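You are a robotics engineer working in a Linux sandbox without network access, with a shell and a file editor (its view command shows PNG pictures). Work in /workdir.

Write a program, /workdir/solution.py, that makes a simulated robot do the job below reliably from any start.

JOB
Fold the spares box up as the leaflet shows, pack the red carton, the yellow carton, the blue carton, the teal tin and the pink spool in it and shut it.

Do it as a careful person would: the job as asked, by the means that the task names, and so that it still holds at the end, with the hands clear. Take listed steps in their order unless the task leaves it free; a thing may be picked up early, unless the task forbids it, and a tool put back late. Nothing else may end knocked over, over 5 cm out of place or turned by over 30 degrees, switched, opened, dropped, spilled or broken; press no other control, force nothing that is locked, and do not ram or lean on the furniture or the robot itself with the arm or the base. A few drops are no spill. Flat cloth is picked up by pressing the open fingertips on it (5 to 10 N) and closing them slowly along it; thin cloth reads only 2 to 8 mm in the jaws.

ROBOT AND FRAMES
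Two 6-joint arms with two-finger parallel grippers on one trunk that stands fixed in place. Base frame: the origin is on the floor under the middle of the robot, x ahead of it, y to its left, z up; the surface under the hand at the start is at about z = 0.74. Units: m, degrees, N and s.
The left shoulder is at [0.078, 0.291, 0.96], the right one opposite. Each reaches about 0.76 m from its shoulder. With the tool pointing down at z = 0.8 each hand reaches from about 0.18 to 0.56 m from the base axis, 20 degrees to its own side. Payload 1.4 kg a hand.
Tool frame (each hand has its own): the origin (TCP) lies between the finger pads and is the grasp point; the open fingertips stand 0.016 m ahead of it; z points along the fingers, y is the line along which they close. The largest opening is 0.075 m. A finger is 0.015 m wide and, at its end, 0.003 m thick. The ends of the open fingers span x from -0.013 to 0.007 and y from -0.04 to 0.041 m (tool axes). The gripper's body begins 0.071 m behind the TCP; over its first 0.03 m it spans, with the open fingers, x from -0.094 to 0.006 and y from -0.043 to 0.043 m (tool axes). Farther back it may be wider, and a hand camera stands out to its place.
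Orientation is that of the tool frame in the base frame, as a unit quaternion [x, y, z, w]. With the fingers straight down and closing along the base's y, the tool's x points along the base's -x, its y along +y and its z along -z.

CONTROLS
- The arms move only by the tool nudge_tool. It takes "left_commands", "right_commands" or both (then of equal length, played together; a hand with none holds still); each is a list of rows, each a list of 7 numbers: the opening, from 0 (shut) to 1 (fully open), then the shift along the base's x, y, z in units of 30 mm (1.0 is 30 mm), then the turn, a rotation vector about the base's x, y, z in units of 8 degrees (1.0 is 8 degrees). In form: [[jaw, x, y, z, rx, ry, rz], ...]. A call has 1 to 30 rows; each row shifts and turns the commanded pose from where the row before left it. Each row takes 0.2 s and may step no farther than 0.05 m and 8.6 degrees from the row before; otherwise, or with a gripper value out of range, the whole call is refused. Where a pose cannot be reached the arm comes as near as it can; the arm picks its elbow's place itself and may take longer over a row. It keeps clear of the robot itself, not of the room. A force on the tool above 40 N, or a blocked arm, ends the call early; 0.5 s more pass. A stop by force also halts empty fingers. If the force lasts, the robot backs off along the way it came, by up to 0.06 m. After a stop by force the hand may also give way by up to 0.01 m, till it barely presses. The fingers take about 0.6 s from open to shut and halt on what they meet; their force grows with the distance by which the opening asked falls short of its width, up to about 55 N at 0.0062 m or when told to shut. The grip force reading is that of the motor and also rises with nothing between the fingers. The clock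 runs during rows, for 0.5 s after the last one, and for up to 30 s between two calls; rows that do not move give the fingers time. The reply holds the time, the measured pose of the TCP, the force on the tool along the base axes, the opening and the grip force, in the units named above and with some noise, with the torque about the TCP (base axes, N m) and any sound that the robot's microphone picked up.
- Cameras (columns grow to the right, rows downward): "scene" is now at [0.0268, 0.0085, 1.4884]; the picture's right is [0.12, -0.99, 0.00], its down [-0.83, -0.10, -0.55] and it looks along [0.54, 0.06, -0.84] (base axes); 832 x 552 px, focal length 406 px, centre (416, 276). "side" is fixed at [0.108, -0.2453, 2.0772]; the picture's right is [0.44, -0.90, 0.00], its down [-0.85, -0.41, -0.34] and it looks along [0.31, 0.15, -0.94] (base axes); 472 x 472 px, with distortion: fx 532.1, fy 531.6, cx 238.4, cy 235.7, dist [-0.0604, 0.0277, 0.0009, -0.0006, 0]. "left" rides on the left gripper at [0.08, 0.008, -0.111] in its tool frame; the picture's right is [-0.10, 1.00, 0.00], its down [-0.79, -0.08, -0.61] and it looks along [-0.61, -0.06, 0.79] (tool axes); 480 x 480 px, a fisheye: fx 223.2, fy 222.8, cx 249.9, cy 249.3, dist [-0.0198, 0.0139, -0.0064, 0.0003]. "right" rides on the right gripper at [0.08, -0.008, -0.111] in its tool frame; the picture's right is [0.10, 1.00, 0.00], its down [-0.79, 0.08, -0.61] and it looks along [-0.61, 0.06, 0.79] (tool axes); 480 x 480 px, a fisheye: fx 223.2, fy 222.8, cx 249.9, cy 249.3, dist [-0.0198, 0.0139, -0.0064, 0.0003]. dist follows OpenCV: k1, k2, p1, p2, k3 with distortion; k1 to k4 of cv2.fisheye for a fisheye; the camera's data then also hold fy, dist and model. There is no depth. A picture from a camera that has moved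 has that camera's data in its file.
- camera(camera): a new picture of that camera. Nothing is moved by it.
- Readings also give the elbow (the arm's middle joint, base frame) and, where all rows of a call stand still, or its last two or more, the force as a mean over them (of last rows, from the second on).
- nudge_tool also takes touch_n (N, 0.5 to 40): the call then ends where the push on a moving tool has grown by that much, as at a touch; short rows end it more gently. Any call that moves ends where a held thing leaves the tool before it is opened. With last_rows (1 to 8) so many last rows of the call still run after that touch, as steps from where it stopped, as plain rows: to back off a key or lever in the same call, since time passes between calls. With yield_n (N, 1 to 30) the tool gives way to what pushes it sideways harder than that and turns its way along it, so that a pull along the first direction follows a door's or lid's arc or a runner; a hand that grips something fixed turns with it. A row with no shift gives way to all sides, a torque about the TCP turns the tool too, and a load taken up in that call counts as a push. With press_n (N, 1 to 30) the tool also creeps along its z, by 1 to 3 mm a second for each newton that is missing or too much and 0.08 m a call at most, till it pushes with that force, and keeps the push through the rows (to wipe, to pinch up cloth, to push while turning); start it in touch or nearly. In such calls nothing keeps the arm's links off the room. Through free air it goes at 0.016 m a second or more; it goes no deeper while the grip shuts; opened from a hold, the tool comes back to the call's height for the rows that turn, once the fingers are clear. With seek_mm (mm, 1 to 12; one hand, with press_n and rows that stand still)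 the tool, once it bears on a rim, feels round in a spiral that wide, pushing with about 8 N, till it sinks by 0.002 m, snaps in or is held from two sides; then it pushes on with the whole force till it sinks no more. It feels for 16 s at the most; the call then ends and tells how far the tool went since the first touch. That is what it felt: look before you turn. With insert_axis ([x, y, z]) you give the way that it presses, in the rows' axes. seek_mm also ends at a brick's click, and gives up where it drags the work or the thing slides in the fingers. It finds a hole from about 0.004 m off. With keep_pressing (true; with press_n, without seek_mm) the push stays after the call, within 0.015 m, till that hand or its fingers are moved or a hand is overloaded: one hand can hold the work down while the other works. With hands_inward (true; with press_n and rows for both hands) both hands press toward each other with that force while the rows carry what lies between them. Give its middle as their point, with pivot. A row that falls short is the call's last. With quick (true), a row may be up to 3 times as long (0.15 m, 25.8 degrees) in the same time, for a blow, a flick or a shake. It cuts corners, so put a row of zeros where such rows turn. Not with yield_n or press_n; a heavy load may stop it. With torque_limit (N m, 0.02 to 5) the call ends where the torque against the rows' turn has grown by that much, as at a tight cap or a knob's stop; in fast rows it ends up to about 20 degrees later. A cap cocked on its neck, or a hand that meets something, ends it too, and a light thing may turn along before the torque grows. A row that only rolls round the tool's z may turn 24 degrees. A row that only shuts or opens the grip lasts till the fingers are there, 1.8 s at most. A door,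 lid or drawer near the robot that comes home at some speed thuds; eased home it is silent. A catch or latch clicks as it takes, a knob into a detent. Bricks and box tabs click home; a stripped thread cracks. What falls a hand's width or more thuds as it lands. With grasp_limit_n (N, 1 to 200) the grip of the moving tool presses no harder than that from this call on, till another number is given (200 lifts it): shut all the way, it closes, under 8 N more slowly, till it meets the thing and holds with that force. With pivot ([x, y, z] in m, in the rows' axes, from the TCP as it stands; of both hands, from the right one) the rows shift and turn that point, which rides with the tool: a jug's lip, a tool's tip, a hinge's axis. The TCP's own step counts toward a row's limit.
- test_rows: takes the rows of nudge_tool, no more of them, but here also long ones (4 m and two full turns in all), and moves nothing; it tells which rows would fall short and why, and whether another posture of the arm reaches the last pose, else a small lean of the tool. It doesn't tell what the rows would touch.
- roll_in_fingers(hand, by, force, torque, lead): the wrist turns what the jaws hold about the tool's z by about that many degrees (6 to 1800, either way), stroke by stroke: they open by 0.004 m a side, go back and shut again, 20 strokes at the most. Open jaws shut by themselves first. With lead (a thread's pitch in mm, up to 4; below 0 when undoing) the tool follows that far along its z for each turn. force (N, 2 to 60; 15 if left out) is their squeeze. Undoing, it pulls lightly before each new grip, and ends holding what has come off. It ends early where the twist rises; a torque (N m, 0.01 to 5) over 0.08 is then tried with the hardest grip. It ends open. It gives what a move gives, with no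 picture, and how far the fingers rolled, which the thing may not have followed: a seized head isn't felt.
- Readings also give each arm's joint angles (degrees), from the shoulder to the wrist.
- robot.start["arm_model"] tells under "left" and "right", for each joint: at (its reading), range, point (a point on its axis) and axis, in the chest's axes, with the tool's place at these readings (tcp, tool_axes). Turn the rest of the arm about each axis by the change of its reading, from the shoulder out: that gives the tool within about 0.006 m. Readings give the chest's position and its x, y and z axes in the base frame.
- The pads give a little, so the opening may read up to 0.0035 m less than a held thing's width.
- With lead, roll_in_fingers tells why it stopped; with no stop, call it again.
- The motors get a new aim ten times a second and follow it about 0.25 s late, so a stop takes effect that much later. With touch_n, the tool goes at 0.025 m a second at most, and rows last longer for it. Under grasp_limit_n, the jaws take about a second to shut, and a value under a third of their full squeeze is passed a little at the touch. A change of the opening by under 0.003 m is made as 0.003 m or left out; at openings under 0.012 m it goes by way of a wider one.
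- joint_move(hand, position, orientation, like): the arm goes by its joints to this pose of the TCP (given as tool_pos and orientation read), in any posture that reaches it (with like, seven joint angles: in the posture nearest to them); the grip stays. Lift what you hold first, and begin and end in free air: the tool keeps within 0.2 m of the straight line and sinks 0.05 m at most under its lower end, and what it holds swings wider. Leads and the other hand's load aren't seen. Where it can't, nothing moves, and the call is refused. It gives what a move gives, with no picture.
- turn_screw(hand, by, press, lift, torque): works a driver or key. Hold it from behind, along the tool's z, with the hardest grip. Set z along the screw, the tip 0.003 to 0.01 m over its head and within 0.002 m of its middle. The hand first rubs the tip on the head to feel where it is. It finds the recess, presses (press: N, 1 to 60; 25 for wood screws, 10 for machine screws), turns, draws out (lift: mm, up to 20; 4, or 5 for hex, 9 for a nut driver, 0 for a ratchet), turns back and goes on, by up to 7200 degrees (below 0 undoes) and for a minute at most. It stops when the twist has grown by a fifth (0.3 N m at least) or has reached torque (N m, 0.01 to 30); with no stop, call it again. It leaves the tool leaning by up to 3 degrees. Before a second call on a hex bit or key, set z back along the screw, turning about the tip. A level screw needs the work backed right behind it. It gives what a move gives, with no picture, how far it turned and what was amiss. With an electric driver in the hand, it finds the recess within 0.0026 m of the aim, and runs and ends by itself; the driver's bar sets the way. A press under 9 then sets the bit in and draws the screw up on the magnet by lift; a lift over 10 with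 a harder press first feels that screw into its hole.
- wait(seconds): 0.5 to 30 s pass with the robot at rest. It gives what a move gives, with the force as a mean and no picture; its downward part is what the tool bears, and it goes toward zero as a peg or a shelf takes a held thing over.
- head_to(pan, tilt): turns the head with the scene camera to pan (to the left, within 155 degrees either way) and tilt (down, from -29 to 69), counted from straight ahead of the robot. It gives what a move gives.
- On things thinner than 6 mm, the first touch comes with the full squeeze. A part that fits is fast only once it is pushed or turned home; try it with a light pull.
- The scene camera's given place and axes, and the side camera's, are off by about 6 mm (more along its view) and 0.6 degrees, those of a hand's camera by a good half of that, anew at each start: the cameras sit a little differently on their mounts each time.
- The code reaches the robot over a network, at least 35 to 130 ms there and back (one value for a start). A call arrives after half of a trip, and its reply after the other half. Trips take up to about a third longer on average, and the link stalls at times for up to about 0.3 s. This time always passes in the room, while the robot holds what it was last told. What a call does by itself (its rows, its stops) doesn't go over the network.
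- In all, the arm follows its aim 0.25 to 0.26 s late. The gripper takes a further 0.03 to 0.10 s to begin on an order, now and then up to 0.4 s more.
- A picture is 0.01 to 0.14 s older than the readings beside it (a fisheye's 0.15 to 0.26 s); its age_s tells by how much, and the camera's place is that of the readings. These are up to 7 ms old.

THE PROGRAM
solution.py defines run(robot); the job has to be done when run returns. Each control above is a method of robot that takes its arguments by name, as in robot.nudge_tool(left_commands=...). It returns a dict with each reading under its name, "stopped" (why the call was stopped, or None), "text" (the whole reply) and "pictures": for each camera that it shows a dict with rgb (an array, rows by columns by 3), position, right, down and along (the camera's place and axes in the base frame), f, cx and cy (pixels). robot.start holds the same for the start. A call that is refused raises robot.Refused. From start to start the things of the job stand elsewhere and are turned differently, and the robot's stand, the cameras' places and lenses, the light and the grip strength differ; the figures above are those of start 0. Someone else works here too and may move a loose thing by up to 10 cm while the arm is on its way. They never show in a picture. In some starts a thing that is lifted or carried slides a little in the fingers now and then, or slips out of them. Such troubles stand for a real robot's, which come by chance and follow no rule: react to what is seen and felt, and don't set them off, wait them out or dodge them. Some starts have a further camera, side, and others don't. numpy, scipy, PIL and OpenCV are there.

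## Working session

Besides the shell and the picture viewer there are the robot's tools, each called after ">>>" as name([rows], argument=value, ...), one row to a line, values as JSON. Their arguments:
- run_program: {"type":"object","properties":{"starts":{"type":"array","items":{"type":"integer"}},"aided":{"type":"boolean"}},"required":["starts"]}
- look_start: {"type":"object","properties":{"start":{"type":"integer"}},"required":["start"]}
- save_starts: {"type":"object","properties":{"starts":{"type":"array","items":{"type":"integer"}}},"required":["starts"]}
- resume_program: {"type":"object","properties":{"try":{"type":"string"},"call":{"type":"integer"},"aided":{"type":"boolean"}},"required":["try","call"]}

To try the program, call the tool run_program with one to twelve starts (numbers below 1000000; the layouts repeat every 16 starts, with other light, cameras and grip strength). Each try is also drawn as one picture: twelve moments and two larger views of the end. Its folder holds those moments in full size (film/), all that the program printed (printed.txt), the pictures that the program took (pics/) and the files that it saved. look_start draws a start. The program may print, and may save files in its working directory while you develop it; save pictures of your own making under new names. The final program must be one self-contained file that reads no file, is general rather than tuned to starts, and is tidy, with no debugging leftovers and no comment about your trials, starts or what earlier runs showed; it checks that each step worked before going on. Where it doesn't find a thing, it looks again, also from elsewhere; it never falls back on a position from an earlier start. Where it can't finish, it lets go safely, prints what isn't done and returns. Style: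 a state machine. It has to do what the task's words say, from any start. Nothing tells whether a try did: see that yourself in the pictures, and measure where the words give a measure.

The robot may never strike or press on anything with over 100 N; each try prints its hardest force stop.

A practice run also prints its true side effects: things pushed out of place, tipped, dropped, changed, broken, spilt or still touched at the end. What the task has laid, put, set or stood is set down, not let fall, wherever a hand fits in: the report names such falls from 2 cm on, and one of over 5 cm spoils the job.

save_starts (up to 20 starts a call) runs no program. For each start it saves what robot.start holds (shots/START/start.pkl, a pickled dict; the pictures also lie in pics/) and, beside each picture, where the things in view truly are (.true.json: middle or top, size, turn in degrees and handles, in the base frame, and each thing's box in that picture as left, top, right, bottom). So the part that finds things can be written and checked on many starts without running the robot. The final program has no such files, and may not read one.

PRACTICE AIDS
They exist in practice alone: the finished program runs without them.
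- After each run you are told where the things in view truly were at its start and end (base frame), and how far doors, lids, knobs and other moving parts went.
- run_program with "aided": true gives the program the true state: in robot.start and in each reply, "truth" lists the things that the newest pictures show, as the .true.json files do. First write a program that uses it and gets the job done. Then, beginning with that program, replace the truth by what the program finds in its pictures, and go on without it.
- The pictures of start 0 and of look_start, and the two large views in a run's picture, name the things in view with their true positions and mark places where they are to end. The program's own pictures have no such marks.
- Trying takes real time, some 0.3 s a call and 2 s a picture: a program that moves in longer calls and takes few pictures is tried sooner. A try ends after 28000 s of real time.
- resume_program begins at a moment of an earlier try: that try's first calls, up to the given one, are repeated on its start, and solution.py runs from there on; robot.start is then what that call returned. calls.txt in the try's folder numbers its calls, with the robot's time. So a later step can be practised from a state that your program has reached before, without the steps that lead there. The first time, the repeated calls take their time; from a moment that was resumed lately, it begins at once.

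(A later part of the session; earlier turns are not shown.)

```bash
cd /workdir && wc -l src/*
```

```text
   102 src/a_geometry.py
   125 src/b_model.py
    45 src/c_picture.py
   203 src/d_fit.py
    98 src/d_spares.py
   191 src/e_arm.py
   140 src/f_rig.py
    97 src/g_watch.py
   176 src/h_plan.py
   250 src/i_moves.py
   309 src/j_tray.py
   181 src/k_lid.py
    98 src/l_pack.py
   178 src/m_machine.py
  2193 total
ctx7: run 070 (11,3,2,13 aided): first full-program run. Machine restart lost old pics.
ctx7: sweep slipped off at ~100deg (arm 5.5mm/N, ff overshoot) -> closed-loop trace(). Roll-over jammed (tabs on floor) with tip z=17 -> go down past IW end, lean 7 inside. Planner: random multi-start. dev/ed.py (sub/between edit helpers), dev/fakeall.sh. Dry run 14/16 (7 far wing -> pack-first fallback idea; 14 red carton near deck; 12 blue far).
Run 071 (11,3,2,13): sides+ears OK on all 4; roll-over failed on 3 of 4; 13 got to wings (recover loop 'fell short').
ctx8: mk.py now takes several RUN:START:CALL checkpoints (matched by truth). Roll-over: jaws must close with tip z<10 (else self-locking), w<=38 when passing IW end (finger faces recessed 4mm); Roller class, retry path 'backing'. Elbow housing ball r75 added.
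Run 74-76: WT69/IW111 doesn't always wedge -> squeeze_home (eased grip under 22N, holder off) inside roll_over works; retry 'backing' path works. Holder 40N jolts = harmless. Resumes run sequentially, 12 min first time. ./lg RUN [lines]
```

```bash
cd /workdir && cat src/k_lid.py src/m_machine.py
```

```text
# ---------------------------------------------------------------- the lid

LID = 172.0
WINGS = ("far wing", "near wing")
# grips on a wing: the peak that it allows, which way round the hand is, its skew, and its place on the flat blank
WING_GRIPS = ((168, 1, 25, 126, -270), (168, -1, 43, 127, -272), (129, 1, 0, 126, -270), (125, -1, 10, 134, -277))


def lid_pusher(axes, slope, elevation, length, overlap):
    """Sloping fingers under the end of the lid, which stands at some elevation."""
    frame = panel_frames({"back": min(elevation, 90), "lid": max(elevation - 90, 0)})["lid"]
    end, edge = apply(frame, PANELS["lid"].hinge * Y - length * Y), TIP + 5.5 * X
    if elevation < 90 - slope:
        push = 1.1 / sin(elevation + slope) * vec(0, cos(slope), sin(slope))
        return Goal(end + overlap * vec(0, sin(slope), -cos(slope)), axes, 40, edge, push)
    return Goal(end + overlap * frame[:3, 1], axes, 40, edge, 260 / (length - overlap) * frame[:3, 2])


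def lid_closer(lean, slope, elevation, lever, opening=0):
    """One finger on the lid's outside, a lever from its crease; opened, the other one comes down behind the back wall."""
    axes, anchor = upright(0, (-lean, -slope)), jaw(1, opening + 5.4 * (elevation < 140))
    if elevation <= 55:
        return lid_pusher(axes, slope - 9, elevation, LID, 22).but(anchor=anchor, opening=opening)
    frame = panel_frames({"back": min(elevation - 15, 90), "lid": max(elevation - 90, 15)})["lid"]
    place = apply(frame, PANELS["lid"].hinge * Y - lever * Y)
    return Goal(place, axes, opening, anchor, 200 / lever * (frame[:3, 2] + 0.2 * frame[:3, 1]))


def lid_holder(lean, slope, lid, press=3.5):
    return lid_closer(lean, slope, 90 + lid, 48 / sin(lid), 56).but(force=(0, 2.5, -press))


def tucker(lean, slope, lid, flap):
    """One finger on the end of the nearly shut lid and the other one on its flap."""
    axes, width = upright(0, (-lean, slope)), 28
    v, z = -91.5 + LID * sin(lid), 52.6 + LID * cos(lid)
    lower = v + 1.5 + 20 * cos(flap + lid - 90)
    place = (0, lower, z - (v - lower + width * axes[1, 1]) * cos(lid) / sin(lid) + width * axes[2, 1])
    return Goal(place, axes, width, jaw(1, width), (0, (75 - flap) / 15, -1.5))


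def stages(stops, step):
    """Crease angles on the way through some stops, no more than a step apart."""
    way = stops[:1]
    for stop in stops[1:]:
        start, end = way[-1], {**way[-1], **stop}
        count = int(max(abs(end[name] - start[name]) for name in start) / step) + 1
        way += [{name: start[name] + (end[name] - start[name]) * k / count for name in start} for k in range(1, count + 1)]
    return way


class Lid(Tray):
    """Raises the lid, folds its wings and its flap, and shuts it."""

    def raise_lid(self):
        """One hand tips the tray until the other can get under the lid's end and push it up."""
        def both(flip, along, holder_lean, slope, lean):
            axes = upright(-90, (-lean, -slope))
            return (self.wall_grip("near side", flip, along, holder_lean),
                    [lid_pusher(axes, slope, elevation, 211.5, 25) for elevation in range(16, 113, 8)])

        def make(*values):
            grip, pushes = both(*values)
            return {"left": [grip], "right": [pushes[0].slack(-Y * 40), *pushes[::3]]}
        grip, pushes = both(*self.arrange(make, [(55, 8), (0, 40), (35, 6), (0, 10)], SIGNS, ["back"]))
        self.take_wall("left", grip)
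        grip = self.here("left")
        self.fly("right", pushes[0].slack(-Y * 40))
        self.expect({"back": 30, "lid": 12})
        self.go("left", grip.moved(about((0, 93, 0), -X * 10)), rest=2)
        self.go("right", pushes[0].slack(), speed=60)
        self.rig.move({"left": [grip.but(force=-5 * Z).moved(self.box)], "right": [pushes[1].moved(self.box)]}, 60)
        self.go("right", *pushes[2:], speed=90, rest=2)
        self.go("right", *(push.slack() for push in pushes[:1:-2]), pushes[2].slack(-Y * 45), speed=120)
        self.leave_wall("left")
        self.review("right")

    def bend(self, name, manner, kinds, values):
        """Takes a part of the lid by its faces and folds it over, while the other hand holds the tray.

        manner(kind, skew) gives the grip on the flat blank and the stops on the way to the peak and back. The
        values are the skew, and by how much the lid is lifted as the stroke begins and at its peak.
        """
        def stroke(kind, skew, first, last, step=14):
            def at(angles):
                lift = np.interp(angles[name], (self.angles[name], stops[-2][name]), (first, last))
                return grip.moved(panel_frames({**angles, "back": min(85, angles["back"] + lift)})[name])
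            grip, stops = manner(kind, skew)
            way = stages([self.angles, *stops[:-1]], step)
            entry = at(self.angles).but(place=apply(panel_frames(self.angles)[name], grip.place), opening=44)
            return entry, list(map(at, way)), list(map(at, stages([way[-1], stops[-1]], step)[1:])), way[-1][name]

        def make(wall, flip, kind, along, lean, *values):
            entry, there, back, peak = stroke(kind, *values, 45)
            return {"left": [self.wall_grip(wall, flip, along, lean)], "toll": 3 * (peak < 130),
                    "right": [entry, entry.back(38), *there, *back, back[-1].back(36).but(opening=24)]}
        wall, flip, kind, along, lean, *values = self.arrange(
            make, [(20, 25), (8, 20), *values], product(("near side", "front"), (1, -1), kinds), ["back"])
        self.take_wall("left", self.wall_grip(wall, flip, along, lean))
        self.go("left", self.here("left").but(force=-3 * Z))
        self.fly("right", stroke(kind, *values)[0].back(38))
        self.confirm("right", "back", "lid")
        entry, there, back, peak = stroke(kind, *values)
        self.go("right", entry.back(38), entry, there[0].but(opening=20), speed=70)
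        self.expect({name: set_after(peak - 10), "back": self.angles["back"], "lid": self.angles["lid"]}, {name: 0})
        self.close_on_card("right", there[0])
        self.go("right", *there, speed=80, rest=2)
        self.go("right", *back, speed=80)
        self.leave_card("right")
        self.leave_wall("left")
        self.review("right")

    def fold_wing(self, name):
        """Only a skewed grip takes a wing all the way; a straighter one, which needs less room, may begin the fold."""
        def manner(kind, turned):
            out, (peak, flip, skew, u, v) = PANELS[name].outward, WING_GRIPS[kind]
            grip = face_grip(vec(0, v, CARD / 2) + out * u, Y * cos(skew + turned) - out * sin(skew + turned), flip * out[0])
            return grip, [{name: peak}, {name: set_after(peak - 10) + 10}]
        self.bend(name, manner, range(2 if self.angles[name] > 35 else 4), [(0, 5), (3, 10), (15, 18)])

    def fold_flap(self, peak):
        def manner(flip, skew):
            return (face_grip((0, -334, CARD / 2), Y * cos(skew) + X * sin(skew), flip),
                    [dict(zip(("back", "lid", "flap"), stop)) for stop in ((16, 15, 100), (10, 12, peak), (20, 15, 86))])
        self.bend("flap", manner, (1, -1), [(15, 25), (0, 7), (0, 5)])

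    def shut_lid(self):
        """One hand swings the lid down till the wings are in and backs the box; the other tucks the flap in."""
        def make(lean, slope, holder_lean, *tuck):
            grip, waiting = self.wall_grip("front", -1, 0, holder_lean).but(Z * 8), tucker(*tuck, 74, 55).slack((0, 50, 10))
            return {"left": [grip, grip, waiting, tucker(*tuck, 74, 55).but(Z * 35), tucker(*tuck, 82, 110)],
                    "right": [lid_closer(lean, slope, 35, 150).but(-Y * 40), lid_closer(lean, slope, 105, 125),
                              lid_closer(lean, slope, 130, 85, 70), lid_holder(lean, slope, 63), lid_holder(lean, slope, 91, 7)]}
        values = self.arrange(make, [(5, 6), (32, 4), (20, 10), (15, 6), (35, 4)], moving=["back"])
        (grip, _, waiting, *_), closer, tuck = make(*values)["left"], values[:2], values[3:]
        if self.elevation() < 100:
            self.take_wall("left", grip)
        else:
            self.travel("left", waiting)
        self.expect({"back": 87, "lid": 90, "flap": 88}, {"back": 68, "lid": 57, "flap": 60}, {"back": 50, "lid": 40, "flap": 74})
        self.swing_lid(closer, waiting)
        self.tuck_flap(closer, tuck)
        self.review("left")

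    def elevation(self):
        return self.angles["back"] + self.angles["lid"]

    def swing_lid(self, closer, waiting):
        stops = [(45, 150, 0), (55, 150, 0), (65, 150, 0), (78, 150, 0), (90, 150, 0), (105, 125, 0),
                 (120, 105, 40), (130, 85, 70), (142, 65, OPEN), (157, 52, OPEN)]
        first = [np.interp(self.elevation() - 4, np.array(stops)[:, 0], column) for column in np.array(stops).T[1:]]
        start = lid_closer(*closer, min(self.elevation() - 4, 150), *first)
        way = {elevation: lid_closer(*closer, elevation, *more) for elevation, *more in stops if elevation > self.elevation() - 4}
        self.fly("right", start.slack(-Y * 40 + Z * 30 * (self.elevation() > 100)))
        self.go("right", start.slack())
        if self.elevation() < 100:
            self.go("right", *(way.pop(elevation) for elevation in list(way) if elevation <= 105), speed=80, rest=1)
            self.leave_wall("left")
            self.go("left", waiting, speed=80)
        for goal in way.values():
            self.go("right", goal, speed=60, rest=1)
        self.go("right", lid_holder(*closer, 63), rest=1)
        self.look([self.view("left")], [{"back": 90, "lid": lid} for lid in (70, 55, 40)])
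        if self.angles["lid"] < 58:
            raise Trouble("the wings don't go into the box")

    def tuck_flap(self, closer, tuck):
        start = tucker(*tuck, 74, 55).slack()
        self.go("left", start.but(Z * 35), speed=80)
        shift = self.settle("left", start.but(Z * 25))
        self.go("left", start.but(shift), speed=50, rest=1)
        self.go("left", tucker(*tuck, 74, 116).but(shift), speed=30, rest=1)
        self.go("left", tucker(*tuck, 78, 113).but(shift), tucker(*tuck, 82, 110).but(shift), speed=30, rest=1)
        self.go("right", lid_holder(*closer, 84), speed=30, rest=1)
        self.go("left", tucker(*tuck, 82, 90).slack((0, 25, 35)))
        self.go("right", lid_holder(*closer, 91, 7), speed=20, rest=2)
        self.go("left", self.here("left").but((0, 70, 40), opening=OPEN), speed=80)
        self.go("right", lid_holder(*closer, 91).slack(), lid_holder(*closer, 91).slack(Z * 70, opening=62))
        self.angles.update(self.guesses[0])


# ---------------------------------------------------------------- the state machine

class State(Enum):
    """The states, the job's own in their order, each with its purpose and how many turns it may take."""
    SURVEY = "finding the flat box", 4
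    CALIBRATE = "calibrating the arms", 7
    SIDES = "raising the sides", 12
    EARS = "folding the ears in", 18
    FRONT_WALL = "raising the front wall", 8
    ROLL_OVER = "rolling the inner wall over", 6
    TABS = "locking the tabs", 7
    LID = "raising the lid", 5
    WINGS = "folding the wings", 12
    FLAP = "folding the flap", 8
    PACK = "packing the spares", 24
    SHUT = "shutting the lid", 7
    RECOVER = "getting the hands clear", 4
    DONE = "done", 0
    GIVEN_UP = "given up", 0

    def __init__(self, purpose, turns):
        self.purpose, self.turns = purpose, turns


class Job(Packer):
    """Each state checks whether its part is done and then hands on; else it makes one attempt and comes round again."""

    def __init__(self, robot):
        super().__init__(robot)
        self.stage, self.calibrated, self.turns, self.attempts = State.SURVEY, set(), Counter(), Counter()

    def run(self):
        handlers = {
            State.SURVEY: self.survey, State.CALIBRATE: self.calibrate_arms, State.SIDES: self.sides, State.EARS: self.ears,
            State.FRONT_WALL: self.front_wall, State.ROLL_OVER: self.inner_wall, State.TABS: self.tabs, State.LID: self.lid,
            State.WINGS: self.wings, State.FLAP: self.flap, State.PACK: self.pack, State.SHUT: self.shut, State.RECOVER: self.recover}
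        state = self.stage
        while state in handlers:
            self.turns[state] += 1
            if state is not State.RECOVER:
                self.stage, self.turns[State.RECOVER] = state, 0
            try:
                state = handlers[state]() if self.turns[state] <= state.turns else State.GIVEN_UP
            except Trouble as trouble:
                print(f"Trouble while {state.purpose}: {trouble}")
                state = State.RECOVER
        if state is State.DONE:
            print("The box is folded, packed and shut.")
        else:
            self.give_up()

    def survey(self):
        self.rig.move({hand: [goal] for hand, goal in PARKED.items()}, 150, free=True)
        self.find_flat_box()
        self.find_spares()
        return State.CALIBRATE

    def calibrate_arms(self):
        hand = next((hand for hand in HANDS if hand not in self.calibrated), None)
        if hand is None:
            return State.SIDES
        self.attempts[hand] += 1
        before, agreed = self.box, self.calibrate(hand, self.attempts[hand])
        self.look()
        if agreed and self.moved_by(before) < 5:
            self.calibrated.add(hand)
        else:
            self.arms[hand].errors *= 0
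        return State.CALIBRATE

    def sides(self):
        order = ("near side", "far side") if self.box[0, 3] > 405 else ("far side", "near side")
        name = next((name for name in order if self.angles[name] < 85), None)
        if name is None:
            return State.EARS
        if self.angles[name] > 15 or self.start_side(name):
            self.sweep_side(name)
        return State.SIDES

    def ears(self):
        name = next((name for name in EARS if self.angles[name] < 81), None)
        if name is None:
            return State.FRONT_WALL
        self.fold_ear(name)
        return State.EARS

    def front_wall(self):
        if self.angles["front"] > 28:
            return State.ROLL_OVER
        if self.front_slope() > 10 or self.start_front():
            self.lift_front()
        return State.FRONT_WALL

    def inner_wall(self):
        if self.is_rolled():
            return State.TABS
        self.roll_over()
        return State.ROLL_OVER

    def is_rolled(self):
        return self.angles["front"] > 78 and self.angles["top"] + self.angles["inner"] > 150

    def tabs(self):
        if self.is_rolled():
            self.press_tabs()
        if not self.is_rolled():
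            return State.ROLL_OVER
        if self.rig.clicks >= 2:
            self.angles.update(LOCKED)
            return State.LID
        self.seat_tabs()
        return State.TABS

    def lid(self):
        if self.elevation() > 30:
            return State.WINGS
        self.raise_lid()
        return State.LID

    def wings(self):
        name = next((name for name in WINGS if self.angles[name] < 87 - 4 * self.attempts[name]), None)
        if name is None:
            return State.FLAP
        self.fold_wing(name)
        self.attempts[name] = min(self.attempts[name] + (self.angles[name] > 72), 3)
        return State.WINGS

    def flap(self):
        if self.angles["flap"] > 65:
            return State.PACK
        self.fold_flap(141 + 5 * min(self.attempts["flap"], 3))
        self.attempts["flap"] += self.angles["flap"] > 50
        return State.FLAP

    def pack(self):
        self.find_spares()
        for name in SPARES:
            if name not in self.spares:
                self.search_spare(name)
            if name in self.packed and not self.is_inside(name):
                self.packed.remove(name)
            if name not in self.packed:
                self.pack_spare(name)
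                return State.PACK
        return State.SHUT

    def shut(self):
        if self.angles["back"] > 83 and self.elevation() > 173:
            return State.DONE
        self.shut_lid()
        return State.SHUT

    def recover(self):
        if self.box is not None:
            self.let_go()
            self.review(slack=12)
        return self.stage

    def let_go(self):
        """Frees both hands; after a failed attempt the other one goes first."""
        if self.rig.carrying:
            self.put_back()
        for hand in HANDS if self.turns[State.RECOVER] % 2 == 0 else HANDS[::-1]:
            if not self.is_parked(hand):
                self.withdraw(hand)
                self.park(hand)

    def give_up(self):
        try:
            self.recover()
        except Trouble as trouble:
            print(f"Trouble while {State.RECOVER.purpose}: {trouble}")
        states = list(State)
        print("Not done:", ", ".join(state.purpose for state in states[states.index(self.stage):states.index(State.RECOVER)]))


def run(robot):
    Job(robot).run()
```

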